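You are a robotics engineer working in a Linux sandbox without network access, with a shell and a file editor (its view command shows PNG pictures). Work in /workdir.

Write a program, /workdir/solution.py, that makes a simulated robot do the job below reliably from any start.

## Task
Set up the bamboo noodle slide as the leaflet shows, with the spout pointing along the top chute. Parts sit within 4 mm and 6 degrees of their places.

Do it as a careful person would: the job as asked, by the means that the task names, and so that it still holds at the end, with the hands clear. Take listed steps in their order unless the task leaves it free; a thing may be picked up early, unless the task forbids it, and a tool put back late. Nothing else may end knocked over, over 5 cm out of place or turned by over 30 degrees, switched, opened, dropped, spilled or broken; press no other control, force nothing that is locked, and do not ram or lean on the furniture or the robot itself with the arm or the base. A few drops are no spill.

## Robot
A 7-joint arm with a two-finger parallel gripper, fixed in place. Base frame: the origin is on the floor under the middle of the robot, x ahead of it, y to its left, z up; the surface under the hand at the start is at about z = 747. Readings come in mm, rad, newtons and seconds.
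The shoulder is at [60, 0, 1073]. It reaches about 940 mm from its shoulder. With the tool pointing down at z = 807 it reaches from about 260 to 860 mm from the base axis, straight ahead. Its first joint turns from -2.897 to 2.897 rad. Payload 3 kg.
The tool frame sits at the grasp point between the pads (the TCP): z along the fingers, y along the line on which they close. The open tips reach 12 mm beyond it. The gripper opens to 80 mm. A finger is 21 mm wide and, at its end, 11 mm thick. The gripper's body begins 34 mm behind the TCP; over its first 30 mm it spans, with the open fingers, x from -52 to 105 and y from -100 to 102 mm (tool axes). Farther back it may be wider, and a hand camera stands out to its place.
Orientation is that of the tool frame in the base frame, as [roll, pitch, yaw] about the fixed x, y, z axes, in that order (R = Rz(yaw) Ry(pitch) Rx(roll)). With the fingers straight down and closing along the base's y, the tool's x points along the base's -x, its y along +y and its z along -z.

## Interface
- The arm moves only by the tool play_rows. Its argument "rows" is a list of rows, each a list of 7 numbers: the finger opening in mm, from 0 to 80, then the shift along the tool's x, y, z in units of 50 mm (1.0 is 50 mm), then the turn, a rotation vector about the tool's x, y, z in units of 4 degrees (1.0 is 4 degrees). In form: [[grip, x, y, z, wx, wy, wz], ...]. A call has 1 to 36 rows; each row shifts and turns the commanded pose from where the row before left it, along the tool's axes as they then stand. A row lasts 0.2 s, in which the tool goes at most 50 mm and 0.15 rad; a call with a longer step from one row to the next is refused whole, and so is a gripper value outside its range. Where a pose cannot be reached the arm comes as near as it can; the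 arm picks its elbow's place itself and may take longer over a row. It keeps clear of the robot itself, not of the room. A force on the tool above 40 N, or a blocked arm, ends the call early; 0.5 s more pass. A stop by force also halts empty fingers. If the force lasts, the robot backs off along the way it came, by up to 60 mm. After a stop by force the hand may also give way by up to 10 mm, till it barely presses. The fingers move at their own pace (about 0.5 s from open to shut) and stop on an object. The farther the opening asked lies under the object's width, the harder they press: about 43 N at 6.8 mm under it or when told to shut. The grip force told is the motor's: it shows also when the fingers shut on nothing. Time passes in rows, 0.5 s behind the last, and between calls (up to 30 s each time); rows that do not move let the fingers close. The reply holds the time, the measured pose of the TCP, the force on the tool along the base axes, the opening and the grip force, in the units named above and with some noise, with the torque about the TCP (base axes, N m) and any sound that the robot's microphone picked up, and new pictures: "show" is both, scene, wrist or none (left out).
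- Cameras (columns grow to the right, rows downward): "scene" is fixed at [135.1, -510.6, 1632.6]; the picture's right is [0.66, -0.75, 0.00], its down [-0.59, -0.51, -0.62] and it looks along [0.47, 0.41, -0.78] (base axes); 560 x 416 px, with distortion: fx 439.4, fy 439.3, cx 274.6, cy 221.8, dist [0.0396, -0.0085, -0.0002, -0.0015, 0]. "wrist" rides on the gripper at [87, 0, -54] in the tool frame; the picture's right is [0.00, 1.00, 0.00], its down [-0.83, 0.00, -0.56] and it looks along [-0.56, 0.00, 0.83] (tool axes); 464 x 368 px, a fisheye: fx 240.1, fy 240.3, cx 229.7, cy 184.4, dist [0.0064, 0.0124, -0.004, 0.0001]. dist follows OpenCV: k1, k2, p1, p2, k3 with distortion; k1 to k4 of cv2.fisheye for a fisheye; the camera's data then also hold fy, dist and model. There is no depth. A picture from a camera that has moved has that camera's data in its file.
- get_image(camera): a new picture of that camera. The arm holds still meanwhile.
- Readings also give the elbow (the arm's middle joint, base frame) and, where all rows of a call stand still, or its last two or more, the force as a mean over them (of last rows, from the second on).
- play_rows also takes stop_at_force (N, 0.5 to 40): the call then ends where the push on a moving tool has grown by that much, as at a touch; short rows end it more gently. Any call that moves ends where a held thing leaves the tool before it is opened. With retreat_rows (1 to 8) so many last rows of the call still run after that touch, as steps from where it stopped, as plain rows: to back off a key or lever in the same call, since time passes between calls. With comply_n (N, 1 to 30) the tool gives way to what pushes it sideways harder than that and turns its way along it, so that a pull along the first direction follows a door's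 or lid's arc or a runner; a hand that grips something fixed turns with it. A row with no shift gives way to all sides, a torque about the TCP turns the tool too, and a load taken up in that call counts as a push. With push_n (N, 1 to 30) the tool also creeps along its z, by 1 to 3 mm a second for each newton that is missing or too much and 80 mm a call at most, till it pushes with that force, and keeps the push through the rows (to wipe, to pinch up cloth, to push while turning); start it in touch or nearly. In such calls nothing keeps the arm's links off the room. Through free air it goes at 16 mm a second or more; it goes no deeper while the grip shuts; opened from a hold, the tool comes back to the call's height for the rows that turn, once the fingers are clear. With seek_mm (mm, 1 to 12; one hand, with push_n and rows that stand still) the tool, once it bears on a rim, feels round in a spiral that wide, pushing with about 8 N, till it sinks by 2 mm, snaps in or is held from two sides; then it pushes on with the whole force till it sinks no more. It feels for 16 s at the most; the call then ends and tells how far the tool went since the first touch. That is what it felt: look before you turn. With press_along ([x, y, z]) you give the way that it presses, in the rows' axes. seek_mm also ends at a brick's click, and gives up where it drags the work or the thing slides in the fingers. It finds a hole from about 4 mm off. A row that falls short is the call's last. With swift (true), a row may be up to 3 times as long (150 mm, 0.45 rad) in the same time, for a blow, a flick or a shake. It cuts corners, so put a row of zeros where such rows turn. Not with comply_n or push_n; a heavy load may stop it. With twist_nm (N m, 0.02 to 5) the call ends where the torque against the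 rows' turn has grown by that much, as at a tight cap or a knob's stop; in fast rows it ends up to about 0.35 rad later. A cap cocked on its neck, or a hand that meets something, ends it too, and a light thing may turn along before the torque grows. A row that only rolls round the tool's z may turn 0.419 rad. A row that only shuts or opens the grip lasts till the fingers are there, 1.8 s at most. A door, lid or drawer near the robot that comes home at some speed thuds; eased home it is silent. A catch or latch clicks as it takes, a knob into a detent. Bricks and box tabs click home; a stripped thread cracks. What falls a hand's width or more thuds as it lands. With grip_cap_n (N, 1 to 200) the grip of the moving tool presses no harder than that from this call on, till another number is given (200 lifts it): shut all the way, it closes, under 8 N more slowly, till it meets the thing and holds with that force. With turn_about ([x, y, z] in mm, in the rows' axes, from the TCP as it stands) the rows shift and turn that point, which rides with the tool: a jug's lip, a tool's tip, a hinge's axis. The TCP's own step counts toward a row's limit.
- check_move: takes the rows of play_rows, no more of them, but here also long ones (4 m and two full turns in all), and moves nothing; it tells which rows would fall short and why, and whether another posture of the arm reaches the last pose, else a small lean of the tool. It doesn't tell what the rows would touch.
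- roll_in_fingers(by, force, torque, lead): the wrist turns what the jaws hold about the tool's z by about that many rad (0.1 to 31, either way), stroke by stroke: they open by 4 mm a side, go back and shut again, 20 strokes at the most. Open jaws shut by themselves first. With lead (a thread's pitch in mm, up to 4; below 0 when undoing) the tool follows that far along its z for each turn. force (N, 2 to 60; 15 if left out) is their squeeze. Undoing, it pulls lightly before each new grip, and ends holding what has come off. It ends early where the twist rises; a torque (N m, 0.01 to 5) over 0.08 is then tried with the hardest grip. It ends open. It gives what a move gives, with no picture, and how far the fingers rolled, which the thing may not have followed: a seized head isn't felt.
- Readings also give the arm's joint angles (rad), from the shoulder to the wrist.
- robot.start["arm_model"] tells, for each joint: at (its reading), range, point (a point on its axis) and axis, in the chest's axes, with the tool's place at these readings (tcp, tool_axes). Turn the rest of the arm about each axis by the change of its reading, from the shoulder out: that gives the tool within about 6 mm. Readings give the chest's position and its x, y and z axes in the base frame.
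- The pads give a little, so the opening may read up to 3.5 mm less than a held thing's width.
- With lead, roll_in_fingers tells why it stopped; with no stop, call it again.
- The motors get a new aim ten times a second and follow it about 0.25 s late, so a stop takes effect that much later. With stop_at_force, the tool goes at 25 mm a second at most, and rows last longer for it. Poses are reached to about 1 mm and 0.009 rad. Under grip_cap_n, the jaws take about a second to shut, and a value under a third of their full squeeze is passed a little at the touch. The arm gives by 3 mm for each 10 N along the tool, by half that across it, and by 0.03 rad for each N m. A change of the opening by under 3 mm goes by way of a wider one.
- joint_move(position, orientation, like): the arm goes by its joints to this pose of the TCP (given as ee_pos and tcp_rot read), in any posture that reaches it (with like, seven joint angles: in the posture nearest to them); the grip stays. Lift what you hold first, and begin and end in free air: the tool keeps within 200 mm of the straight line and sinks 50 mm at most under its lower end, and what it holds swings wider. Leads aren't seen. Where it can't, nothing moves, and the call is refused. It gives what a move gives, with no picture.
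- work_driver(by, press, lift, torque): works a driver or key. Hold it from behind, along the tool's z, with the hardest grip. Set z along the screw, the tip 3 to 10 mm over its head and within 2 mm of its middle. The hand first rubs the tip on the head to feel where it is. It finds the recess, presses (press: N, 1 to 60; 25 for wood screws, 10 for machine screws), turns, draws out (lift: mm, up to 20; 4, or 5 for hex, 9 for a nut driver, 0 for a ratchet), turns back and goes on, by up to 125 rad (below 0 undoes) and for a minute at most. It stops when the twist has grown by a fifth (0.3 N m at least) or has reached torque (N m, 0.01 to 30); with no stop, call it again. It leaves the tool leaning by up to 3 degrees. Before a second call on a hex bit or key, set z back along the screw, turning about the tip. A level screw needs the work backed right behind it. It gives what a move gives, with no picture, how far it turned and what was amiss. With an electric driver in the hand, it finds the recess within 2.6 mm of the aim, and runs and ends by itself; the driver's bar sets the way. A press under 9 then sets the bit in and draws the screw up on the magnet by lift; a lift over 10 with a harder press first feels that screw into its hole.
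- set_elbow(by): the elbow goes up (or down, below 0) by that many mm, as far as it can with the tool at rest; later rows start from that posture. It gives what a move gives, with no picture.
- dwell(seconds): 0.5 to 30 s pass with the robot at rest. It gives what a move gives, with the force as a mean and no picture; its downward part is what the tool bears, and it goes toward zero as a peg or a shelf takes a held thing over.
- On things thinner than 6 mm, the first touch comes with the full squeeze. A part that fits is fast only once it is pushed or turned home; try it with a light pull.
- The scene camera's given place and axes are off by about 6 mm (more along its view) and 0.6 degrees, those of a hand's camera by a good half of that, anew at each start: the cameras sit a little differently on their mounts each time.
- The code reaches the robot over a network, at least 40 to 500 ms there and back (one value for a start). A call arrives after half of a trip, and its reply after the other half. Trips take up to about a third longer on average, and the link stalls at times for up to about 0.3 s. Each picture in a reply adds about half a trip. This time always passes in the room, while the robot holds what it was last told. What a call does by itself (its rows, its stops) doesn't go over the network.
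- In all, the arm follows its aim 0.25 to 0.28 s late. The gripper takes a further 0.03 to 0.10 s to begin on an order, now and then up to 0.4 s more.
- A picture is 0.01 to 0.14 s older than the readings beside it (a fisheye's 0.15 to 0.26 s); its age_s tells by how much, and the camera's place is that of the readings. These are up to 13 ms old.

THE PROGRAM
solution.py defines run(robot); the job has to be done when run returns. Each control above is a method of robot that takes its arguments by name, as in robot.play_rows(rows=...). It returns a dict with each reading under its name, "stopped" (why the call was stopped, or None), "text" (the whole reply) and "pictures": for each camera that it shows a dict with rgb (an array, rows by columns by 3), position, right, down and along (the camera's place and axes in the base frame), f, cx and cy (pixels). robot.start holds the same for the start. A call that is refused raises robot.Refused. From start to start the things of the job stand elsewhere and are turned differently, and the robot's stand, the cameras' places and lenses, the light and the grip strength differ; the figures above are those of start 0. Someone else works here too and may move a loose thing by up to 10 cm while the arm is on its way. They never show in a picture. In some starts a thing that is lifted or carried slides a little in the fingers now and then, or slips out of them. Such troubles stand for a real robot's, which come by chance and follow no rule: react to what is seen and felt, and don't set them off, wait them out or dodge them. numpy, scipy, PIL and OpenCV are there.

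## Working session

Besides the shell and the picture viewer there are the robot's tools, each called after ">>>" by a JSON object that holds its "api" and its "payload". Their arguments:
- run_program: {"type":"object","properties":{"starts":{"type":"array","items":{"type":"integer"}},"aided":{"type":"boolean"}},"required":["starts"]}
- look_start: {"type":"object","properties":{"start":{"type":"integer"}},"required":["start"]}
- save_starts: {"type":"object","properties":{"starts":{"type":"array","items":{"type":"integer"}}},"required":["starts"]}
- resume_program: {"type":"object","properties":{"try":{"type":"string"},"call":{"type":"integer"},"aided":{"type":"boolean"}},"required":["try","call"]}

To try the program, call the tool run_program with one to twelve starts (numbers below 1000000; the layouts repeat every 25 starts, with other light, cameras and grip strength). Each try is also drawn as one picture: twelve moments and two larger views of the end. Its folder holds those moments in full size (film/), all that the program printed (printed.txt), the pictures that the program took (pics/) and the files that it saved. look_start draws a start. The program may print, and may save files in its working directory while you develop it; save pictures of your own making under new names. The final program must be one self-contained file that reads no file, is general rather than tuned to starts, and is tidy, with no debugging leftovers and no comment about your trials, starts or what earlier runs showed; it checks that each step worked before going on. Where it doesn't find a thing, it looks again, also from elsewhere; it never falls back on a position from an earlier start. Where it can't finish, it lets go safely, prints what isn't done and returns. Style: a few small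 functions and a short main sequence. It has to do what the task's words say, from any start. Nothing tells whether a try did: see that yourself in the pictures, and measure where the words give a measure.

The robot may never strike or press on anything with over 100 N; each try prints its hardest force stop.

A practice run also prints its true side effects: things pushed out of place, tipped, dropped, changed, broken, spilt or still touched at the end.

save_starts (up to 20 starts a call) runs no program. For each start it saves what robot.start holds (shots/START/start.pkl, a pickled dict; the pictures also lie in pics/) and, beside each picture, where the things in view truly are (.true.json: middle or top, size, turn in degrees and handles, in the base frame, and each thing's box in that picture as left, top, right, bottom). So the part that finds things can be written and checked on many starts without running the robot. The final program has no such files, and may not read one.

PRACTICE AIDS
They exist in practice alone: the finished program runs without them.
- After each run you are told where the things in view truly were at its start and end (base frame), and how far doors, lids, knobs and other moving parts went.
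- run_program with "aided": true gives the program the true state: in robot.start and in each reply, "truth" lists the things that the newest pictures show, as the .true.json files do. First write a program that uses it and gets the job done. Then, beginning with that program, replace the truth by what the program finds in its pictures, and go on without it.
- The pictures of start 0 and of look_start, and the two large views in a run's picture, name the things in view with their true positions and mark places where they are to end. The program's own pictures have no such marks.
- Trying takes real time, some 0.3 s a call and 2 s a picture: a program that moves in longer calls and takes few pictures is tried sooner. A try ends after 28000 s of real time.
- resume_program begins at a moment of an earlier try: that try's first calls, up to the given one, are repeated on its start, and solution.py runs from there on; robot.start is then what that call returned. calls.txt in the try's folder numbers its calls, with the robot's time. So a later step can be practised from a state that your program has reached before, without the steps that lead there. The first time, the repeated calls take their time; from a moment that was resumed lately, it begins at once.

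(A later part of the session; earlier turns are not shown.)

```bash
cd /workdir && cat src/c_find.py src/d_plan.py
```

```text
# ---------------------------------------------------------------- finding things

CELL = 2.5


class Chart:
    """The pictures laid over a patch of the table, as colour borders at any height above it."""

    def __init__(self, views, T, half_x, half_y):
        self.views, self.T, self.layers, self.looks, self.found = views, T, {}, {}, {}
        xs, ys = np.arange(-half_x, half_x, CELL), np.arange(-half_y, half_y, CELL)
        self.cells = np.dstack([*np.meshgrid(xs, ys), np.zeros((len(ys), len(xs)))])
        self.masks = [self.free_pixels(view) for view in views]

    @staticmethod
    def free_pixels(view):
        mask = view.inside(np.dstack(np.meshgrid(*map(np.arange, view.rgb.shape[1::-1])))).astype(np.uint8)
        for s in view.hand:
            for u, v in view.project(skin(s, 3)).astype(int).tolist():
                cv2.circle(mask, (u, v), 7 if view.fisheye else 3, 0, -1)
        return mask

    def look(self, index, colour):
        if (index, colour) not in self.looks:
            view = self.views[index]
            like, light = view.likeness(view.rgb, colour), view.rgb.mean(axis=2) + 10
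            if COLOURS[colour, 4] > COLOURS[colour, 5]:
                like = like * np.clip(light / cv2.GaussianBlur(light, (0, 0), 9) - 0.4, 0, 1.2)
            self.looks[index, colour] = like.astype(np.float32)
        return self.looks[index, colour]

    def borders(self, height, colour):
        """The way in which a colour sets in at each cell, as an x and a y part."""
        if (height, colour) not in self.layers:
            total, count = 0, 0.5
            coarse = apply(self.T, self.cells + UP * height)[::2, ::2]
            for i, view in enumerate(self.views):
                uv = cv2.pyrUp(view.project(coarse).astype(np.float32), dstsize=self.cells.shape[1::-1])
                seen = cv2.remap(self.masks[i], uv, None, cv2.INTER_NEAREST)
                dy, dx = np.gradient(cv2.remap(self.look(i, colour), uv, None, cv2.INTER_LINEAR))
                total, count = total + seen * np.array([dx, dy]) / (np.hypot(dx, dy) + 0.15), count + seen
            self.layers[height, colour] = [np.pad(part, 130).astype(np.float32) for part in total / count]
        return self.layers[height, colour]

    def scores(self, rows):
        h, w = self.cells.shape[:2]
        total = np.zeros((h, w), np.float32)
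        for x, y, z, dx, dy, *_, colour in rows.tolist():
            i, j = 130 + round(y / CELL), 130 + round(x / CELL)
            for part, way in zip(self.borders(5 * round(z / 5), int(colour)), (dx, dy)):
                cv2.scaleAdd(part[i:i + h, j:j + w], way, total, total)
        return total / len(rows)

    def guesses(self, shape, rest, yaw_step, number):
        """The likeliest poses of a shape that lies as the rest pose says."""
        key = shape, rest.tobytes()
        if key not in self.found:
            self.found[key] = self.peaks(shape, rest, yaw_step)
        return self.found[key][:number]

    def peaks(self, shape, rest, yaw_step):
        eye = np.array([1.0, 0, 3000])
        solids = placed(shape.solids, rest)
        rows = np.vstack([turned_rows(rest, shape.rows)] + [flanks(s, eye, shape.step) for s in solids])
        rows = rows[(rows[:, 8] > 0.3) & (rows[:, 2] < 230) & ~hidden(solids, eye, rows[:, :3])]
        rows = rows[np.linspace(0, len(rows) - 1, min(len(rows), 120)).astype(int)]
        best, best_yaw = np.full(self.cells.shape[:2], -1, np.float32), np.zeros(self.cells.shape[:2])
        for yaw in np.arange(0, 360, yaw_step) * DEG:
            score = self.scores(turned_rows(pose(yaw=yaw), rows))
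            best_yaw[score > best] = yaw
            best = np.maximum(best, score)
        peaks = np.argwhere((best == cv2.dilate(best, np.ones((9, 9)))) & (best > 0.4 * best.max()))
        peaks = sorted(map(tuple, peaks), key=lambda cell: -best[cell])[:40]
        return [Thing(shape, self.T @ pose(self.cells[cell], best_yaw[cell]) @ rest) for cell in peaks]


def find_board(view, around, half):
    chart = Chart([view], pose((*around, TABLE_Z)), *half)
    fits = [fit(guess, [view], reaches=(12, 8, 5, 3)) for guess in chart.guesses(BOARD, np.eye(4), 3, 5)]
    return max(fits, key=lambda f: f.support)


def best_views(thing, views, others, number=3):
    """The pictures that show most of a thing, and from nearest."""
    solids = solids_near(others, thing.middle(), 200)
    points = thing.points()[::max(1, len(thing.shape.points) // 40)]
    return sorted(views, key=lambda v: -v.sees(points, solids).mean() / norm(v.T[:3, 3] - thing.middle()))[:number]


def lookalikes(thing):
    """Poses, in its own frame, in which a thing can be mistaken for itself."""
    shape, poses = thing.shape, [np.eye(4)]
    if shape in CHUTES:
        return [pose((x, 0, 0), yaw) for x in (-14, -7, 0, 7, 14) for yaw in (0, np.pi)]
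    if lies(thing):
        poses = [pose(UP * z) @ T for z in (-12, -6, 0, 6, 12) for T in (np.eye(4), pose(UP * shape.height, roll=np.pi))]
    if shape is SPOUT_CUP:
        poses = [T @ pose(yaw=yaw) for T in poses[len(poses) // 2 - 1:][:2] for yaw in np.arange(0, 360, 12) * DEG]
    return poses


def settle(thing, views, others, play):
    """The best fit near a rough pose."""
    trials = [fit(Thing(thing.shape, thing.T @ T), views, others, play, (4, 2)) for T in lookalikes(thing)]
    return fit(max(trials, key=lambda f: f.support).thing, views, others, play, (3, 2, 1))


def overlaps(thing, others):
    """Whether a thing would share its space with one of the others."""
    points, near = thing.points()[::2], [t for t in others if norm(t.middle() - thing.middle()) < 400]
    return any((distance(t.solids(), points) < (-3 if t.shape is BOARD else 1)).mean() > 0.03 for t in near)


def search(chart, shape, others, rest, play=ON_TABLE):
    """The likeliest thing of a shape that lies as the rest pose says and isn't one of the others."""
    yaw_step = 360 if rest[2, 2] > 0.9 and shape not in (LEAFLET, *CHUTES) else min(500 / shape.size, 12)
    guesses = list(islice((g for g in chart.guesses(shape, rest, yaw_step, 40) if not overlaps(g, others)), 4))
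    fits = [fit(g, best_views(g, chart.views, others), others, play, (8, 5, 3, 2)) for g in guesses]
    fits = sorted((f for f in fits if not overlaps(f.thing, others)), key=lambda f: -f.support)[:2]
    fits = [settle(f.thing, best_views(f.thing, chart.views, others), others, play) for f in fits]
    return max(fits, key=lambda f: f.support, default=Fit(None, 0.0, 0))


# ---------------------------------------------------------------- where the hand can go

SHOULDER = np.array([60.0, 0.0, 1073.0])
UPPER_ARM, FOREARM, WRIST_BEHIND, WRIST_ASIDE = 326.6, 392.8, 214.0, 88.0
WRIST_AND_FOREARM = [tube(66, 0, -140, 65, T=pose(roll=90 * DEG)), box((-300, -70, -66), (0, 140, 66))]
DOWNWARD = np.diag([-1.0, 1, -1, 1])
AMPLE, OVER_LOW_THINGS = 30.0, TABLE_Z + 92


def hand_pose(at, yaw=0.0, lean=0.0, roll=0.0):
    """Fingers down and leaning towards the yaw's direction, with the camera on the opposite side."""
    return pose(at, yaw, -lean, roll) @ DOWNWARD


Posture = namedtuple("Posture", "stretch swivel roll wrist")


def posture(Ts):
    """For tool poses, with the elbow up: the arm's stretch, the forearm's swivel, the hand's roll, the wrist's pose."""
    x, y, z, tcp = np.moveaxis(np.asarray(Ts)[..., :3, :], -1, 0)
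    wrist = behind = tcp - WRIST_BEHIND * z - SHOULDER
    for _ in range(4):
        stretch = norm(wrist, axis=-1, keepdims=True)
        bend = np.arccos(np.minimum(1, (stretch ** 2 + FOREARM ** 2 - UPPER_ARM ** 2) / (2 * stretch * FOREARM)))
        rise, ahead = np.arcsin(wrist[..., 2:] / stretch) - bend, unit(wrist * [1, 1, 0])
        forearm, above = np.cos(rise) * ahead + np.sin(rise) * UP, np.cos(rise) * UP - np.sin(rise) * ahead
        out = unit(forearm - dot(forearm, z)[..., None] * z)
        wrist = behind - WRIST_ASIDE * out
    left, frames = np.cross(out, z), np.array(Ts)
    frames[..., :3, :] = np.stack([forearm, left, np.cross(forearm, left), wrist + SHOULDER], -1)
    roll = wrap(np.arctan2(dot(out, y), -dot(out, x)) + 45 * DEG) - 45 * DEG
    return Posture(norm(wrist, axis=-1), angle_between(frames[..., :3, 2], above), roll, frames)


def ease(Ts):
    """Room left to the arm's nearest limit, in degrees or the like."""
    stretch, swivel, roll, _ = posture(Ts)
    return np.min([(719 - stretch) * 1.5, stretch - 250, 75 - swivel / DEG, 158 - abs(roll / DEG + 45)], axis=0)


def corners_of(solids):
    return np.vstack([apply(s.T, list(product(*zip(s.lo, s.hi)))) for s in solids])


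def room(solids, points, Ts):
    """For each tool pose, the gap from solids that ride with the tool to the table and a cloud of points."""
    corners = corners_of(solids)
    lo, hi, gaps = corners.min(axis=0) - AMPLE, corners.max(axis=0) + AMPLE, []
    for T in Ts:
        p = (points - T[:3, 3]) @ T[:3, :3]
        gaps.append(p[((p > lo) & (p < hi)).all(axis=1)])
    every = np.split(distance(solids, np.vstack(gaps)), np.cumsum([len(p) for p in gaps])[:-1])
    return np.array([d.min(initial=min(AMPLE, apply(T, corners)[:, 2].min() - TABLE_Z)) for d, T in zip(every, Ts)])


def forearm_room(Ts, points):
    return room(WRIST_AND_FOREARM, points[points[:, 2] > OVER_LOW_THINGS - 20], posture(Ts).wrist)


def hand_room(Ts, opening, points):
    """The fingers, which the camera sees, may pass closer than the hand; the forearm needs more room."""
    return np.min([3 * room(fingers(opening), points, Ts) + 2, room(HAND, points, Ts), forearm_room(Ts, points)], axis=0)


def cloud(things):
    return np.vstack([t.points() for t in things])


def polar(T):
    """Distance, bearing, height, and the hand's three angles with its turn counted as the wrist does."""
    x, y, z = T[:3, 3]
    roll, pitch, yaw = Rotation.from_matrix((T @ DOWNWARD)[:3, :3]).as_euler("xyz")
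    bearing, wrist = np.arctan2(y, x), posture(T).roll
    return np.array([np.hypot(x, y), bearing, z, wrap(yaw - bearing + wrist) - wrist, -pitch, roll])


def from_polar(c):
    return hand_pose((c[0] * np.cos(c[1]), c[0] * np.sin(c[1]), c[2]), c[1] + c[3], c[4], c[5])


def sweep(stops, step=35.0):
    """Poses through polar places, each within one row of the last."""
    poses = []
    for a, b in zip(stops, stops[1:]):
        d = b - a
        n = int(max(norm([d[0], d[1] * max(a[0], b[0]), d[2]]) / step, (abs(d[1] + d[3]) + norm(d[4:])) / 0.13)) + 1
        poses += [from_polar(a + d * (i + 1) / n) for i in range(n)]
    return poses


def route(start, goal, solids, points):
    """A way up and across to above the goal that keeps the solids clear; in a pinch it draws the arm in."""
    a, b, ways = polar(start), polar(goal), []
    hang = max(T[2, 3] - apply(T, corners_of(solids))[:, 2].min() for T in (start, goal))
    lowest = max(min(a[2], b[2]), OVER_LOW_THINGS + hang)
    for height, drawn_in in product(np.arange(lowest, 1300, 25), (False, True)):
        stops = [np.r_[c[:2], max(height, c[2]), c[3:]] for c in (a, b)]
        if drawn_in:
            stops[1:1] = [np.r_[min(c[0], 600), c[1:]] for c in stops]
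        across = sweep(stops, 15)
        if ease([from_polar(stops[0])] + across).min() > 3:
            ways.append((min(room(solids, points, across).min(), forearm_room(across, points).min()), [a, *stops]))
            if ways[-1][0] > 22:
                break
    gap, stops = max(ways, key=lambda way: way[0], default=(0, None))
    return sweep(stops) if gap > 5 else None


# A hold is the tool's pose in a part's frame, with the jaws' opening on the way in and the part's width.
Hold = namedtuple("Hold", "T opening width cost")
Plan = namedtuple("Plan", "hold pick place gap")
LEANS = np.array([0, 12, -12, 24, -24, 33, -33, 40, -40, 47, -47]) * DEG
LYING_LEANS = np.array([38, 45, 52, 60, 90, -90, -45, -52, -60]) * DEG
FREE_SPINS = np.arange(0, 360, 10) * DEG
IN_SIGHT = 90.0  # how far behind the fingers the camera sees a held chute's end


def lies(part):
    return part.T[2, 2] < 0.7


def grips(part, rough):
    """Where a part can be gripped, as (place, the hand's turn, width, cost); rough grips only do to set it down."""
    shape, top = part.shape, part.shape.height
    if shape in (TUB, SIEVE):
        return [((0, 49.6, 46) if shape is TUB else (0, 54, 44), yaw, 5, 0) for yaw in (0, np.pi)]
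    if shape in CHUTES:
        end = shape.points[:, 0].max()
        return [((x, 0, CHUTE_RIM - 3 - x * CHUTE_SLOPE), yaw, 48, abs(x) / 10 + 10 * (end + x * np.cos(yaw) > IN_SIGHT))
                for x in (0, -25, 25, -50, 50) + (-72, 72) * rough for yaw in (0, np.pi) if abs(x) < end - 40 * (not rough)]
    if shape in POSTS:
        spots = [(-7, 0, top - 30), (-7, 0, top / 2)] if lies(part) else [(0, 0, top - 25), (0, 0, top - 17)]
        return [(at, 0, 26, 3 * i) for i, at in enumerate(spots)]
    yaws = FREE_SPINS[::2] if shape is SPOUT_CUP else [np.pi]
    return [((0, 0, top - (18 if lies(part) else 10)), yaw, 48, 6 * (np.cos(yaw) > 0.4)) for yaw in yaws]


def holds(part, rough):
    """The ways to hold a part, the best first, but for turns that leave the part as it is."""
    every = [Hold(hand_pose(at, yaw, lean), width + spare, width, cost + extra + 14 * min(lean ** 2, 0.7))
             for (at, yaw, width, cost), lean, (spare, extra)
             in product(grips(part, rough), LYING_LEANS if lies(part) else LEANS, ((22, 0), (10, 3)))]
    gaps = [distance(HAND, apply(inv(h.T), part.shape.points)).min() for h in every]
    every = [h._replace(cost=h.cost + 6 * sum(np.allclose(h.T, T) for T in part.failed_holds)) for h in every]
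    return sorted((h for h, gap in zip(every, gaps) if gap > 5), key=lambda h: h.cost)


def best_stand(T, shape, hold, points, lift):
    """The roomiest tool pose for a hold on a part at T, as (merit, gap, pose); the merit is 0 at best."""
    tools = np.array([T @ pose(yaw=a) @ hold.T for a in ([0] if shape in TURN_MATTERS else FREE_SPINS)])
    slack = np.minimum(ease(tools), ease([shifted(tool, UP * lift) for tool in tools]))
    usable = (slack > 14) & (tools[:, 2, 2] < -0.55)
    if not usable.any():
        return -np.inf, 0, None
    tools, gaps = tools[usable], hand_room(tools[usable], hold.opening, points)
    merits = -np.maximum(18 - gaps, 0) ** 2 / 12 - 8 * np.exp(-slack[usable] / 20) - 0.3 * abs(posture(tools).roll)
    best = merits.argmax()
    return merits[best], gaps[best], tools[best]


def lift_height(T, others):
    """How far a part at T has to rise to pass over its neighbours."""
    points = cloud([t for t in others if t.shape is not LEAFLET])
    return max(60, points[norm(points[:, :2] - T[:2, 3], axis=1) < 130, 2].max(initial=0) + 15 - T[2, 3])


def plan(part, target, others, rough=False):
    """The best hold for taking a part to its target, or None where the arm can't reach."""
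    points, best, top = cloud(others), None, -np.inf
    ends = [(T, points[norm(points[:, :2] - T[:2, 3], axis=1) < 200 + 2 * (points[:, 2] - TABLE_Z)], lift_height(T, others)) for T in (part.T, target)]
    for hold in holds(part, rough):
        if -hold.cost < top:
            break
        pick, place = (best_stand(T, part.shape, hold, near, lift) for T, near, lift in ends)
        if pick[0] + place[0] - hold.cost > top:
            best, top = Plan(hold, pick[2], place[2], min(pick[1], place[1])), pick[0] + place[0] - hold.cost
    return best
```

```bash
cd /workdir && cat src/e_arm.py src/f_survey.py
```

```text
# ---------------------------------------------------------------- the arm

class Mishap(Exception):
    """A move didn't go as planned."""


class Defeat(Exception):
    """The job can't be finished."""


class Arm:
    def __init__(self, robot):
        self.robot, self.reading, self.camera = robot, robot.start, Camera()
        self.aim, self.opening, self.load = self.T, 80.0, None

    @property
    def T(self):
        return tool_pose(self.reading)

    @property
    def width(self):
        return self.reading["gripper_width"]

    def play(self, poses, still=0, show=None, **options):
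        """Goes through the poses, and tells why it was stopped if it was."""
        path = [self.aim, *poses]
        steps = [untwist(inv(a) @ b) for a, b in zip(path, poses)] + [np.zeros(6)] * still
        rows = [[float(v) for v in (self.opening, *s[:3] / 50, *s[3:] / (4 * DEG))] for s in steps]
        while rows:
            batch, rows = rows[:36], rows[36:]
            self.reading = self.robot.play_rows(rows=batch, **options, **({"show": show} if show and not rows else {}))
            if self.reading["stopped"] or "push_n" in options or "comply_n" in options:
                self.aim = self.T
                return self.reading["stopped"]
        self.aim = self.steadied(path[-1])
        return None

    def steadied(self, aim):
        """The commanded pose isn't told: it is reckoned from the rows and drawn towards the readings."""
        off = untwist(inv(aim) @ self.T)
        shares = [max(0.3, 1 - lag / (norm(part) + 1e-9)) for part, lag in ((off[:3], 1.0), (off[3:], 0.007))]
        return aim @ twist(off * np.repeat(shares, 3))

    def line(self, goal, step):
        shift, turn = goal[:3, 3] - self.aim[:3, 3], untwist(inv(self.aim) @ goal)[3:]
        n = int(max(norm(shift), norm(turn) * 300) / step) + 1
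        return [shifted(self.aim @ twist(np.r_[0, 0, 0, turn * i / n]), shift * i / n) for i in range(1, n + 1)]

    def follow(self, poses, **options):
        """A move through free air."""
        why = self.play(poses, **options)
        if why:
            raise Mishap(why)

    def move(self, goal, step=30.0, **options):
        self.follow(self.line(goal, step), **options)

    def look(self, goal=None, step=30.0, **options):
        """Moves straight to the goal, if there is one, and takes a picture at rest."""
        self.follow([] if goal is None else self.line(goal, step), still=2, show="wrist", **options)
        return View(self.reading, "wrist", self.camera)

    def cross(self, goal, things):
        """Goes up and across to above the goal, if there is a free way."""
        solids = HAND + fingers(max(self.width, self.opening)) + (self.load.solids() if self.load else [])
        way = route(self.aim, goal, solids, cloud(things))
        if way:
            self.follow(way)
        return bool(way)

    def jaws(self, opening):
        self.opening = opening
        self.play([], still=1)


# ---------------------------------------------------------------- looking round

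CAMERA_AT, CLEAR_SIGHT = np.array([87.0, 0, -54]), np.array([-0.41, 0, 0.91])
ABOVE_ALL, FAINT = TABLE_Z + 300, 0.27
# Spots in the board's frame and how the hand is turned for each: a first round, and a second from elsewhere.
ROUNDS = [[(-380, -20, 0), (-450, 120, 50), (-230, 250, -50), (80, 240, 40), (400, 130, -50), (400, -30, 30)],
          [(520, 50, 100), (250, 250, -60), (0, 0, 90), (-100, 350, 10), (-400, 330, -30), (-540, 0, -60), (-300, 0, 110)]]
OVER_BOARD = [(60, 0, 100), (-60, 0, -80)]
KIT = [TALLEST, TALL, TALL, SHORT, SHORT, TUB, SIEVE, SPOUT_CUP, CUP, CUP,
       LONG_CHUTE, LONG_CHUTE, SHORT_CHUTE, SHORTEST, SHORTEST]


def sits(part, target):
    """Whether a part is in its place; a round one may be turned any way."""
    off = inv(target) @ part.T
    turn = norm(untwist(off)[3:]) if part.shape in TURN_MATTERS else angle_between(off[:3, 2], UP)
    return norm(apply(off, part.shape.middle) - part.shape.middle) < 4.5 and turn < 4 * DEG


class Bench:
    """What is known to stand on the table."""

    def __init__(self, board):
        self.board, self.fixtures, self.parts, self.lost, self.extent = board, [board], [], [], None

    def things(self, *without):
        return [t for t in self.fixtures + self.parts if t not in without]

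    def placed(self):
        """For each of the leaflet's steps, the part that sits in its place, or None."""
        known = [t for t in self.parts if t not in self.lost]
        return [next((t for t in known if t.shape is shape and sits(t, self.board.T @ spot)), None)
                for shape, spot in STEPS]

    def missing(self):
        have = Counter(t.shape for t in self.parts)
        return [shape for i, shape in enumerate(KIT) if KIT[:i].count(shape) >= have[shape]]

    def lose(self, part):
        if part not in self.lost:
            self.lost.append(part)

    def follow_board(self, views):
        """The board is loose: moves it, with all that sits in it, to where the pictures show it."""
        seen = fit(self.board, views, self.things(self.board), STANDING, (5, 3, 2, 1))
        if seen.count < 60 or seen.support < FAINT:
            return self.board.T
        change = pose((*seen.thing.T[:2, 3], TABLE_Z), heading(seen.thing.T)) @ inv(self.board.T)
        for thing in [self.board, *filter(None, self.placed())]:
            thing.T = change @ thing.T
        return seen.thing.T


def viewpoint(spot, turn, lowest, things):
    """A tool pose from which the camera has a clear sight of a spot."""
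    for height, lean in product(np.arange(lowest, 1250, 30), np.array([-15, 0, 15, 30, -30]) * DEG):
        T = hand_pose((0, 0, 0), np.arctan2(spot[1], spot[0]) + turn * DEG, lean)
        eye, ray = apply(T, CAMERA_AT), apply(T, CLEAR_SIGHT)
        T[:3, 3] = spot - eye + ray * (height + eye[2] - spot[2]) / ray[2]
        if ease(T) > 20 and hand_room([T], 80, cloud(things))[0] > 22:
            return T
    return None


def look_at(arm, spots, things, lowest=ABOVE_ALL):
    """Pictures of the spots, each given with the hand's turn, as far as the arm gets there."""
    arm.opening = 80.0
    stands = [viewpoint(spot, turn, lowest, things) for spot, turn in spots]
    return [arm.look(T) for T in stands if T is not None and arm.cross(T, things)]


def spots_of(board, spots):
    return [(apply(board.T, (x, y, 0)), turn) for x, y, turn in spots]


def locate_board(arm):
    """The board from the scene camera, then from the hand's."""
    scene = View(arm.robot.start, "scene", Camera())
    for turn in (0, 70, -70):
        rough = find_board(scene, (420, 200), (450, 550))
        spot = rough.thing.T[:3, 3] if rough.support > 0.4 else apply(pose(yaw=turn * DEG / 2), (550, 0, TABLE_Z))
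        view = look_at(arm, [(spot, turn)], [Thing(BOARD, pose(spot))])[0]
        near = find_board(view, spot[:2], (300, 300))
        if near.support > 0.4:
            learn_tint(near.thing, [view])
            return near.thing, [view]
        scene = View(arm.robot.get_image(camera="scene"), "scene", Camera())
    raise Defeat("the board wasn't found")


def holder_of(posts):
    """The holder lies under the row of longer posts."""
    feet = np.array([p.T[:2, 3] for p in posts])
    a, b = max(product(feet, feet), key=lambda ends: norm(ends[0] - ends[1]))
    return Thing(HOLDER, pose((*(a + b) / 2, TABLE_Z), np.arctan2(*(b - a)[::-1])))


def survey(arm):
    """Finds the board, the leaflet and every part, and learns the camera's errors on the way."""
    board, views = locate_board(arm)
    bench = Bench(board)
    for spots in ROUNDS:
        views += look_at(arm, spots_of(board, spots), [board])
        calibrate(board, views)
        learn_tint(board, views)
        chart = Chart(views, board.T @ pose((0, 100, 0)), 680, 380)
        bench.fixtures, bench.parts = [board], []
        for shape in [LEAFLET] + KIT:
            found = search(chart, shape, bench.things(), pose(UP * HOLDER_FLOOR * (shape in POSTS[1:])))
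            if found.support > FAINT:
                (bench.fixtures if shape is LEAFLET else bench.parts).append(found.thing)
        if not bench.missing() and len(bench.fixtures) > 1:
            break
    else:
        raise Defeat("not found: " + (", ".join(shape.name for shape in bench.missing()) or "leaflet"))
    bench.fixtures.append(holder_of([t for t in bench.parts if t.shape in POSTS[1:]]))
    bench.extent = cv2.convexHull(cloud(bench.things())[:, :2].astype(np.float32))
    close = look_at(arm, spots_of(board, OVER_BOARD), bench.things(), 890)
    calibrate(board, views + close, bench.things(board), reaches=(4, 2, 1.5, 1, 1))
    for part in bench.parts:
        part.T = fit(part, best_views(part, views, bench.things(part)), bench.things(part), reaches=(3, 2, 1)).thing.T
    return bench


def rests(shape):
    """How a part may come to lie, on the table or on the board."""
    ways = [np.eye(4)]
    if shape not in (TUB, SIEVE, *CHUTES):
        ways.append(pose((-shape.height / 2, 0, shape.solids[0].outer), pitch=90 * DEG))
    return [shifted(T, UP * z) for T in ways for z in (0, BOARD_THICK)]


def refit(part, views, bench, play=None):
    others = bench.things(part)
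    if play is None:
        play = UPRIGHT if angle_between(part.T[:3, 2], UP) < DEG else ANYHOW
    return fit(part, best_views(part, views, others), others, play, (6, 4, 2, 1))


def review(bench, views):
    """Notes as lost the parts that the pictures should show and don't."""
    bench.follow_board(best_views(bench.board, views, []))
    socketed = [part for part, (_, spot) in zip(bench.placed(), STEPS) if spot[2, 3] == SOCKET_FLOOR]
    for part in bench.parts:
        near = [view for view in views if norm(view.T[:3, 3] - part.middle()) < 420]
        if near and part not in bench.lost + socketed:
            seen = refit(part, near, bench)
            if seen.count > 100 and (seen.support < FAINT or norm(seen.thing.middle() - part.middle()) > 5):
                bench.lose(part)


def find_again(bench, part, chart):
    others = bench.things(*bench.lost)
    fits = [search(chart, part.shape, others, rest, ANYHOW) for rest in rests(part.shape)]
    best = max([refit(part, chart.views, bench, ANYHOW), *fits], key=lambda f: f.support * (f.count > 60))
    if best.support > FAINT + 0.05:
        T = best.thing.T
        part.T = pose(T[:3, 3], heading(T)) if angle_between(T[:3, 2], UP) < 4 * DEG else T
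        bench.lost.remove(part)


def take_stock(arm, bench):
    """Looks for lost parts: where they were last, then all over the table, then from elsewhere."""
    views, close = [], [(np.r_[t.T[:2, 3], TABLE_Z], turn) for t in bench.lost for turn in (0, 70, -70)]
    for spots, lowest in [(close, TABLE_Z + 230)] + [(spots_of(bench.board, r), ABOVE_ALL) for r in ROUNDS]:
        views += look_at(arm, spots, bench.things(*bench.lost), lowest)
        if views:
            review(bench, views)
            chart = Chart(views, bench.board.T @ pose((0, 100, 0)), 680, 380)
            for part in sorted(bench.lost, key=lambda t: -t.shape.size):
                find_again(bench, part, chart)
            if not bench.lost:
                return
    raise Defeat("not found: " + ", ".join(t.shape.name for t in bench.lost))
```

```bash
cd /workdir && cat src/g_job.py; cat build.py wrap.py spies.py tr.py
```

```text
# ---------------------------------------------------------------- moving a part

HOVER = 55.0
# Where to try after a miss, as seen from the camera: farther, nearer, and to the sides.
NUDGES = [(0, 0), (0, 0), (2.5, 0), (-2.5, 0), (0, 2.5), (0, -2.5), (5, 0), (-5, 0)]


def sight(part, view, bench):
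    """Brings a part's place up to date from a close picture."""
    seen = refit(part, [view], bench)
    if seen.support < FAINT:
        bench.lose(part)
        raise Mishap(f"the {part.shape.name} isn't where it was")
    part.T = seen.thing.T


def pick(arm, bench, part, move):
    """Grips a part, looking again on the way down, and lifts it."""
    grip = inv(part.T) @ move.pick
    arm.opening = move.hold.opening
    if not arm.cross(shifted(move.pick, UP * HOVER), bench.things()):
        raise Mishap(f"no free way to the {part.shape.name}")
    for height in (HOVER, HOVER / 2):
        sight(part, arm.look(shifted(part.T @ grip, UP * height)), bench)
    sight(part, arm.look(part.T @ grip, 4, stop_at_force=8), bench)
    if norm((part.T @ grip - arm.T)[:3, 3]) > 2.5:
        arm.move(part.T @ grip, 3, stop_at_force=8)
    askew = untwist(inv(arm.T) @ part.T @ grip) * [1, 0, 1, 0, 1, 0]
    arm.jaws(0)
    if abs(arm.width - move.hold.width + 1.5) > 3 or arm.width < 1.5:
        arm.jaws(move.hold.opening)
        bench.lose(part)
        raise Mishap(f"the {part.shape.name} isn't between the fingers")
    arm.load = Thing(part.shape, twist(askew) @ inv(grip))
    arm.move(shifted(arm.T, UP * 30), 8)


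def measure(arm, bench, part, view):
    """Finds how the part sits in the fingers, where it may have slid down or swung."""
    def fitted(T):
        return fit(Thing(part.shape, T), [view], bench.things(part), IN_HAND, (5, 3, 2, 1), view.tool)

    seen = fitted(view.tool @ arm.load.T)
    if seen.support < 0.55:
        slid = [fitted(shifted(view.tool @ pose(pitch=swing * DEG) @ arm.load.T, -UP * drop))
                for drop, swing in product(range(-6, 25, 6), range(-24, 25, 6))]
        best = fitted(max(slid, key=lambda f: f.support * np.sqrt(f.count)).thing.T)
        seen = best if best.support > 1.15 * seen.support else seen
    if seen.support < FAINT:
        raise Mishap(f"the {part.shape.name} can't be seen in the fingers")
    part.T, arm.load.T = seen.thing.T, inv(view.tool) @ seen.thing.T


def bring_over(arm, bench, part, hold, target, above):
    """Carries the held part to above its target, with the hand turned where it has room."""
    others = bench.things(part)
    for _ in range(3):
        hold = hold._replace(T=inv(arm.load.T))
        _, gap, stand = best_stand(target, part.shape, hold, cloud(others), lift_height(target, others))
        if gap < 1 or not arm.cross(shifted(stand, UP * (above + 20)), others):
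            raise Mishap(f"no room to set the {part.shape.name} down")
        measure(arm, bench, part, arm.look())
        slide = untwist(arm.load.T @ hold.T)
        if norm(slide[:3]) < 6 and norm(slide[3:]) < 4 * DEG:
            return stand @ inv(hold.T)
    raise Mishap(f"the {part.shape.name} keeps sliding")


def align(arm, bench, part, spot, above):
    """Lowers the held part to just over a spot in the board's frame, seeing both in one picture.

    Gives the tool's pose that seats the part.
    """
    target = bench.board.T @ spot
    for extra in (12, 6, 2, 0, 0):
        view = arm.look(shifted(target @ inv(arm.load.T), UP * (above + extra)), 20)
        measure(arm, bench, part, view)
        target = bench.follow_board([view]) @ spot
        error = untwist(inv(part.T) @ shifted(target, UP * (above + extra)))
        if extra < 10 and norm(error[:2]) < 1 and norm(error[3:]) < 0.012:
            break
    return target @ inv(arm.load.T)


def insert(arm, seated, slack):
    """Feeds the held part down by touch, giving way to the socket's chamfer. Tells whether it got there."""
    for _ in range(3):
        arm.play(arm.line(shifted(arm.aim, UP * (seated[2, 3] - 4 - arm.aim[2, 3])), 2), stop_at_force=5, comply_n=1.5)
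        if arm.width < 1.5:
            raise Mishap("the part slipped out")
        height = arm.T[2, 3]
        if height - seated[2, 3] < slack:
            return True
        arm.play([], still=12, push_n=7, comply_n=1.5, press_along=(-arm.T[2, :3]).tolist())
        if height - arm.T[2, 3] < 1.5:
            break
    return False


def seen_seated(arm, bench, part, spot):
    """A chute can reach its depth with one foot still on top of a peg."""
    view = arm.look()
    measure(arm, bench, part, view)
    return sits(part, bench.follow_board([view]) @ spot)


def put(arm, bench, part, hold, target):
    """Sets the held part into its place, lets go and looks at it."""
    socket = target[2, 3] > TABLE_Z + 2 and target[2, 2] > 0.9
    stacked = target[2, 3] > TABLE_Z + 50
    above = 18 if stacked else 24
    spot = inv(bench.board.T) @ bring_over(arm, bench, part, hold, target, above)
    for nudge in NUDGES:
        aside = pose(yaw=heading(inv(bench.board.T) @ arm.T @ DOWNWARD))[:3, :2] @ nudge
        if insert(arm, align(arm, bench, part, shifted(spot, aside), above), 4 if socket else 8):
            if not stacked or seen_seated(arm, bench, part, spot):
                break
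        arm.play(arm.line(shifted(arm.T, UP * 20), 4), comply_n=2)
    else:
        raise Mishap(f"the {part.shape.name} doesn't go in")
    arm.load, part.T = None, bench.board.T @ spot
    arm.jaws(hold.opening)
    view = arm.look(shifted(arm.T, UP * HOVER), 12)
    bench.follow_board([view])
    sight(part, view, bench)
    if sits(part, bench.board.T @ spot):
        part.T = bench.board.T @ spot


def let_go(arm):
    """Lowers whatever the fingers still hold until it rests, opens them and lifts the hand."""
    if arm.load and arm.width > 1.5:
        arm.play(arm.line(shifted(arm.T, UP * (TABLE_Z + 15 - arm.T[2, 3])), 3), stop_at_force=4)
        arm.jaws(min(80.0, arm.width + 14))
    arm.load = None
    arm.play(arm.line(shifted(arm.T, UP * 40), 10))


def take_back(arm, bench, part, move, origin):
    """Returns a held part to where it was picked up: by sight if that works, else by touch."""
    with suppress(Mishap):
        if arm.width > 1.5:
            put(arm, bench, part, move.hold, origin)
    with suppress(Mishap):
        if arm.load and arm.width > 1.5:
            arm.cross(shifted(move.pick, UP * HOVER), bench.things(part))
    if arm.load:
        part.T = arm.T @ arm.load.T
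        bench.lose(part)
        let_go(arm)


def carry(arm, bench, part, move, target):
    """Takes a part to its target. If that fails, it goes back where it was or is noted as lost."""
    origin = part.T
    try:
        pick(arm, bench, part, move)
        origin = part.T
        put(arm, bench, part, move.hold, target)
    except Mishap:
        if arm.load:
            take_back(arm, bench, part, move, origin)
        if part not in bench.lost:
            part.failed_holds += (move.hold.T,)
        raise


# ---------------------------------------------------------------- choosing the next move

def gap_of(move):
    return move.gap if move else -100


def free_spots(bench, part, rest):
    """Poses on the open table where a part can wait, the roomiest first."""
    points, spots = cloud(bench.things(part))[::2, :2], []
    turns = np.arange(0, 360, 45) * DEG if part.shape in TURN_MATTERS or rest[2, 2] < 0.7 else [0]
    for x, y, turn in product(range(-560, 561, 40), range(-120, 241, 40), turns):
        T = bench.board.T @ pose((x, y, 0), turn) @ rest
        own = apply(T, part.shape.points[::len(part.shape.points) // 12])[:, :2]
        if all(cv2.pointPolygonTest(bench.extent, p, True) > 5 for p in own.tolist()):
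            gap = min(norm(points - p, axis=1).min() for p in own)
            if gap > 30:
                spots.append((min(gap, 130) - 0.25 * abs(norm(T[:2, 3]) - 600), T))
    return [T for _, T in sorted(spots, key=lambda spot: -spot[0])]


def parking(bench, part, rest=np.eye(4), onward=None):
    """A move that sets a part down on the open table, such that it can go on to an onward pose."""
    others = bench.things(part)
    for T in free_spots(bench, part, rest)[:12]:
        if onward is None or gap_of(plan(Thing(part.shape, T), onward(T), others)) > 9:
            move = plan(part, T, others, rough=True)
            if gap_of(move) > 1:
                return part, move, T
    return None


def stand_up(bench, part):
    """A move that stands a lying part up, or else lays it where that can be done."""
    way = parking(bench, part) or parking(bench, part, rests(part.shape)[-2], lambda T: pose((*T[:2, 3], TABLE_Z)))
    if way is None:
        raise Defeat(f"the {part.shape.name} has fallen where it can't be gripped")
    return way


def next_move(bench, shape, target, loose):
    """The part for this step, or else what has to be moved first, with its plan and its target."""
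    for part in filter(lies, loose):
        return stand_up(bench, part)
    move, part = max(((plan(t, target, bench.things(t)), t) for t in loose if t.shape is shape),
                     key=lambda m: min(gap_of(m[0]), 20) + 100 * (norm(m[1].T[:2, 3] - target[:2, 3]) < 60))
    if gap_of(move) >= 7:
        return part, move, target
    near = [t for t in loose if t.shape in POSTS and t.shape.height > shape.height and norm(t.middle() - part.middle()) < 330]
    near.sort(key=lambda t: -gap_of(plan(part, target, bench.things(part, t))) - t.shape.height / 100)
    for t in near:
        way = parking(bench, t)
        if way and way[1].gap >= 7:
            return way
    way = parking(bench, part, onward=lambda T: target)
    if way and way[1].gap > gap_of(move) + 3:
        return way
    if gap_of(move) > 1:
        return part, move, target
    raise Defeat(f"no way to grip the {shape.name}")


def build(arm, bench):
    """Does the first step that isn't done, again and again, until all are and a last look agrees."""
    for _ in range(40):
        try:
            if bench.lost:
                take_stock(arm, bench)
            placed = bench.placed()
            if None in placed:
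                shape, spot = STEPS[placed.index(None)]
                loose = [t for t in bench.parts if t not in placed]
                carry(arm, bench, *next_move(bench, shape, bench.board.T @ spot, loose))
            else:
                review(bench, look_at(arm, spots_of(bench.board, OVER_BOARD), bench.things()))
                if not bench.lost:
                    return
        except Mishap as mishap:
            print(f"Trying again: {mishap}")
            if not bench.lost:
                review(bench, look_at(arm, spots_of(bench.board, ROUNDS[0]), bench.things()))
    raise Defeat("too many mishaps")


def run(robot):
    arm = Arm(robot)
    bench = survey(arm)
    build(arm, bench)
import sys,glob
parts=[open(f).read() for f in sorted(glob.glob('/workdir/src/*.py'))]
for f in sys.argv[1:]:
    parts.append('\n\n'+open('/workdir/'+f).read().replace("exec(open('/workdir/spies.py').read()) if False else None\nSPIES\n",open('/workdir/spies.py').read()))
open('/workdir/solution.py','w').write(''.join(parts))
compile(''.join(parts),'solution.py','exec')
# ---- dev wrapper
import pickle,time,traceback,functools
np.set_printoptions(precision=1,suppress=True,linewidth=200)
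NAMES={'socket board':BOARD,'shortest bamboo post':SHORTEST,'short bamboo post':SHORT,'tall bamboo post':TALL,'tallest bamboo post':TALLEST,'long bamboo chute':LONG_CHUTE,'short bamboo chute':SHORT_CHUTE,'bamboo dipping cup':CUP,'bamboo spout cup':SPOUT_CUP,'small cedar tub':TUB,'woven noodle sieve':SIEVE}
class Rec:
    def __init__(s,robot):
        s.r=robot;s.start=robot.start;s.log=[('start',{},s.slim(robot.start))];s.Refused=robot.Refused;s.out=open('trace.txt','w');s.npic=0;s.last=robot.start;s.t0=time.process_time()
    def slim(s,r):
        r=dict(r);r['pictures']={k:{a:b for a,b in p.items() if a!='rgb'} for k,p in r.get('pictures',{}).items()};return r
    def say(s,*a): print(*a,file=s.out,flush=True)
    def __getattr__(s,name):
        def f(**kw):
            r=getattr(s.r,name)(**kw);s.log.append((name,kw,s.slim(r)))
            if r.get('pictures'): s.npic+=1
            if 'ee_pos' in r:
                s.last=r
                o={k:v for k,v in kw.items() if k not in('rows','show','press_along')}
                s.say(f"  #{len(s.log)-1} n{len(kw.get('rows',[]))}",o or '',np.array(r['ee_pos']),'F',np.array(r['wrist_force']),'w',r['gripper_width'],f"pic{s.npic}" if r.get('pictures') else '',r['stopped'] or '',[l for l in r['text'].split('\n') if l.split(':')[0] not in ('t','ee_pos','tcp_rot','wrist_force','moment','gripper_width','finger_force','joint angles','elbow',"joints allow a turn about the tool's z of",'chest position','chest axes','mean force','stopped') and not l.startswith(('stopped','picture'))] or '')
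            return r
        return f
REC=None
def truth_err(part):
    c=[t for t in REC.last.get('truth',[]) if NAMES.get(t['name']) is part.shape]
    if not c: return ''
    m=apply(part.T,(part.shape.points.min(0)+part.shape.points.max(0))/2)
    t=min(c,key=lambda t:norm(m-t['centre']))
    return f"est-true {m-t['centre']} tilt {np.degrees(np.arccos(min(1,part.T[2,2]))):.1f}/{t['tilt']}"+(f" yaw {np.degrees(wrap(heading(part.T)-t['yaw']*DEG)):.1f}" if part.shape in (*CHUTES,SPOUT_CUP,BOARD) else '')
def spy(name,before=None,after=None):
    f=globals()[name]
    @functools.wraps(f)
    def g(*a,**k):
        if before: before(*a,**k)
        r=f(*a,**k)
        if after: after(r,*a,**k)
        return r
    globals()[name]=g
LASTFIT=[]
spy('fit',after=lambda r,*a,**k:(LASTFIT.append(r),LASTFIT.__delitem__(slice(0,-4))))
exec(open('/workdir/spies.py').read()) if False else None
SPIES
_run=run
def run(robot):
    global REC
    REC=Rec(robot)
    try: _run(REC)
    except Exception:
        REC.say(traceback.format_exc());print(traceback.format_exc().strip().split(chr(10))[-1])
    finally:
        print('cpu',round(time.process_time()-REC.t0));pickle.dump(REC.log,open('log.pkl','wb'))
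def rel(bench,T): return apply(inv(bench.board.T),T[:3,3]).round().astype(int)
spy('carry',before=lambda arm,bench,part,move,target:REC.say(f"CARRY #{len(REC.log)-1} {part.shape.name} {rel(bench,part.T)}{' lying' if lies(part) else ''} to {rel(bench,target)} gap {move.gap:.0f} pick {np.degrees(polar(move.pick)[3:5]).round()} place {np.degrees(polar(move.place)[3:5]).round()} cost {move.hold.cost:.1f}"))
spy('sight',after=lambda r,part,*a:REC.say(f"    sight {LASTFIT[-1].support:.2f}/{LASTFIT[-1].count}",truth_err(part)))
OLD=[0]
spy('measure',before=lambda arm,*a:OLD.__setitem__(0,arm.load.T.copy()),after=lambda r,arm,bench,part,view:REC.say(f"    measure {LASTFIT[-1].support:.2f}/{LASTFIT[-1].count} d",untwist(arm.load.T@inv(OLD[0]))*[1,1,1,57,57,57],truth_err(part)))
_fb=Bench.follow_board
def _fb2(s,views):
    T=s.board.T.copy();r=_fb(s,views);REC.say(f"    board {LASTFIT[-1].support:.2f}/{LASTFIT[-1].count}",untwist(inv(T)@r)*[1,1,1,57,57,57],truth_err(s.board));return r
Bench.follow_board=_fb2
spy('insert',after=lambda r,arm,seated,*a:REC.say("    insert",r,arm.T[:3,3]-seated[:3,3]))
spy('survey',after=lambda b,arm:(REC.say('SURVEY mount',untwist(arm.camera.mount)*[1,1,1,57,57,57],arm.camera.tint,truth_err(b.board)),[REC.say('   ',t.shape.name,apply(inv(b.board.T),t.T[:3,3]),round(wrap(heading(t.T)-heading(b.board.T))/DEG)) for t in b.things()]))
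spy('find_again',after=lambda r,bench,part,chart:REC.say('FIND',part.shape.name,'lost' if part in bench.lost else 'found',rel(bench,part.T),truth_err(part)))
_mi=Mishap.__init__
Mishap.__init__=lambda s,*a:(REC.say('MISHAP',*a,f'(last fit {LASTFIT[-1].support:.2f}/{LASTFIT[-1].count})'),_mi(s,*a))[1]

def dump_state(arm,bench,*a):
    pickle.dump(dict(mount=arm.camera.mount,tint=arm.camera.tint,extent=bench.extent,fix=[(t.shape.name,t.T) for t in bench.fixtures],parts=[(t.shape.name,t.T) for t in bench.parts]),open(f'state{len(REC.log)-1}.pkl','wb'))
spy('next_move',before=lambda bench,*a:dump_state(ARM[0],bench))
ARM=[0];_ai=Arm.__init__
Arm.__init__=lambda s,r:(ARM.__setitem__(0,s),_ai(s,r))[1]
def resume_from(path):
    def survey(arm):
        d=pickle.load(open(path,'rb'));S={s.name:s for s in (*KIT,BOARD,HOLDER,LEAFLET)};arm.camera.mount,arm.camera.tint=d['mount'],d['tint']
        fx=[Thing(S[n],T) for n,T in d['fix']];b=Bench(fx[0]);b.fixtures=fx;b.parts=[Thing(S[n],T) for n,T in d['parts']];b.extent=d['extent'];arm.opening=arm.width;return b
    globals()['survey']=survey
import sys,glob,re
for d in sorted(glob.glob(f'/workdir/runs/{sys.argv[1]}*')):
    print('==',d)
    for l in open(d+'/trace.txt'):
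        l=l.rstrip()
        if l.startswith('  #'):
            if ('stopped' in l and 'as much as was asked' not in l) or "['" in l: print(re.sub(r'; the commanded pose[^\[]*','',l)[:230])
        elif re.match(r'    (sight|measure|board \d)',l):
            if len(sys.argv)>2: print(l[:170])
        elif not re.match(r'    (board|leaflet|holder|\w+ post|tub|sieve|\w+ cup|\w+ chute) \[|\s+(File|~|\^)',l): print(l[:170])
```

View /workdir/start0/pics/000_scene.png

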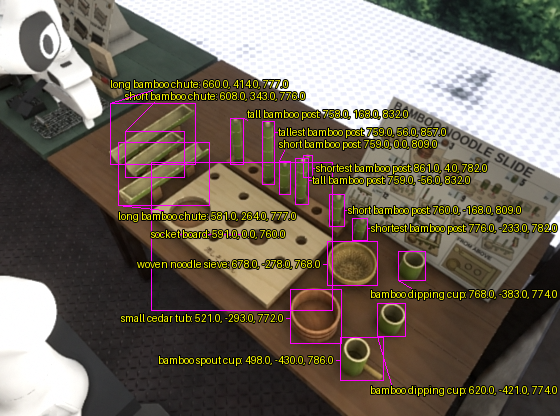

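```bash
cd /workdir && ls; ls runs | tail -20; ls runs/018_start0; cat dev.py | head -80
```

```text
build.py
cam.py
colstat.py
dev.py
fitb.py
fitb2.py
lib0.py
mont.py
mount0.npy
pics
pics.py
runs
shots
solution.py
spies.py
src
start0
t1.py
t10.py
t11.py
t12.py
t13.py
t14.py
t15.py
t2.py
t3.py
t4.py
t5.py
t6.py
t7.py
t8.py
t9.py
tl.py
tr.py
unw.py
v
wrap.py
x1.py
x2.py
008_start17
008_start2
008_start24
008_start3
008_start4
008_start5
008_start6
008_start7
008_start9
009_start17
010_start0
011_start0
012_start0
013_start0
014_start0
015_start0
016_start0
017_start0
018_start0
018_start1
calls.txt
film
film.png
log.pkl
pics
printed.txt
solution.py
state155.pkl
state171.pkl
state18.pkl
state186.pkl
state207.pkl
state224.pkl
state240.pkl
state257.pkl
state273.pkl
state289.pkl
state304.pkl
state319.pkl
state333.pkl
state34.pkl
state48.pkl
state62.pkl
state76.pkl
trace.txt
import pickle,glob,sys,time,os
for f in sorted(glob.glob('/workdir/src/*.py')):
    exec(compile(open(f).read(),f,'exec'))
np.set_printoptions(precision=2,suppress=True,linewidth=170)
NAMES={'socket board':BOARD,'shortest bamboo post':SHORTEST,'short bamboo post':SHORT,'tall bamboo post':TALL,'tallest bamboo post':TALLEST,'long bamboo chute':LONG_CHUTE,'short bamboo chute':SHORT_CHUTE,'bamboo dipping cup':CUP,'bamboo spout cup':SPOUT_CUP,'small cedar tub':TUB,'woven noodle sieve':SIEVE}
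def true_things(tr):
    return [Thing(NAMES[t['name']],pose((*t['centre'][:2],t['foot_top_z'][0]),t['yaw']*DEG)) for t in tr if t['name'] in NAMES]
def overlay(view,things,others=(),sc=3,crop=True,reach=2,size=None):
    im=cv2.resize(view.lens['rgb'][:,:,::-1],None,fx=sc,fy=sc,interpolation=cv2.INTER_CUBIC);U=[]
    for t in things:
        rows=visible_rows(t,view,[s for o in others if o is not t for s in o.solids()])
        if not len(rows): continue
        off,cl,fo=find_edges(view,rows,reach);uv=(view.project(rows[:,:3])+.5)*sc-.5;U.append(uv)
        for u,o,c in zip(uv,off,cl):
            cv2.circle(im,tuple(np.round(u*4).astype(int)),4,(0,0,255) if c<.25 else (255,0,0) if abs(o)<1.2 else (255,0,255),-1,cv2.LINE_AA,2)
    if crop and U:
        U=np.vstack(U);lo=np.maximum(U.min(0)-25,0).astype(int);hi=(U.max(0)+25).astype(int);im=im[lo[1]:hi[1],lo[0]:hi[0]]
    im=im[::-1,::-1] if view.fisheye else im
    if size:
        k=min(size[0]/im.shape[1],size[1]/im.shape[0]);im=cv2.resize(im,None,fx=k,fy=k,interpolation=cv2.INTER_AREA)
        o=np.zeros((size[1],size[0],3),'u1');o[:im.shape[0],:im.shape[1]]=im[:size[1],:size[0]];im=o
    return np.ascontiguousarray(im)
def sheet(ims,nc,name='v/a.png'):
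    ims=list(ims)
    while len(ims)%nc: ims.append(ims[0]*0)
    cv2.imwrite('/workdir/'+name,np.vstack([np.hstack(ims[i:i+nc]) for i in range(0,len(ims),nc)]))
LEAF={0:(347,235,-2),1:(307,307,14),2:(324,287,-10),3:(247,293,1),4:(308,272,3),5:(269,294,-1),6:(341,303,5),7:(317,234,5),9:(284,245,-5),14:(320,266,1),17:(383,250,1),24:(334,268,2)}
def fixed_truth(tr):
    TT=true_things(tr)
    for t in TT:
        if t.shape is SPOUT_CUP: t.T=t.T@pose((-19,0,0))
    return TT
def layout(s):
    import tl
    TT=fixed_truth(tl.things(s%25));b=[t for t in TT if t.shape is BOARD][0]
    x,y,a=LEAF.get(s%25,(320,265,0))
    return b,[t for t in TT if t is not b],Thing(LEAFLET,b.T@pose((x,y,0),a*DEG))
def load(run):
    d=glob.glob(f'/workdir/runs/{run}*')[0];L=pickle.load(open(d+'/log.pkl','rb'))
    for cam in ('wrist','scene'):
        files=iter(sorted(glob.glob(f'{d}/pics/*_{cam}.png')))
        for _,_,r in L:
            if cam in r['pictures']: r['pictures'][cam]['rgb']=cv2.imread(next(files))[:,:,::-1].copy()
    return L
def state(path):
    d=pickle.load(open(glob.glob('/workdir/runs/'+path+'.pkl')[0],'rb'));S={s.name:s for s in (*KIT,BOARD,HOLDER,LEAFLET)}
    fx=[Thing(S[n],T) for n,T in d['fix']];b=Bench(fx[0]);b.fixtures=fx;b.parts=[Thing(S[n],T) for n,T in d['parts']];b.extent=d['extent']
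    cam=Camera();cam.mount,cam.tint=d['mount'],d['tint'];return b,cam
```

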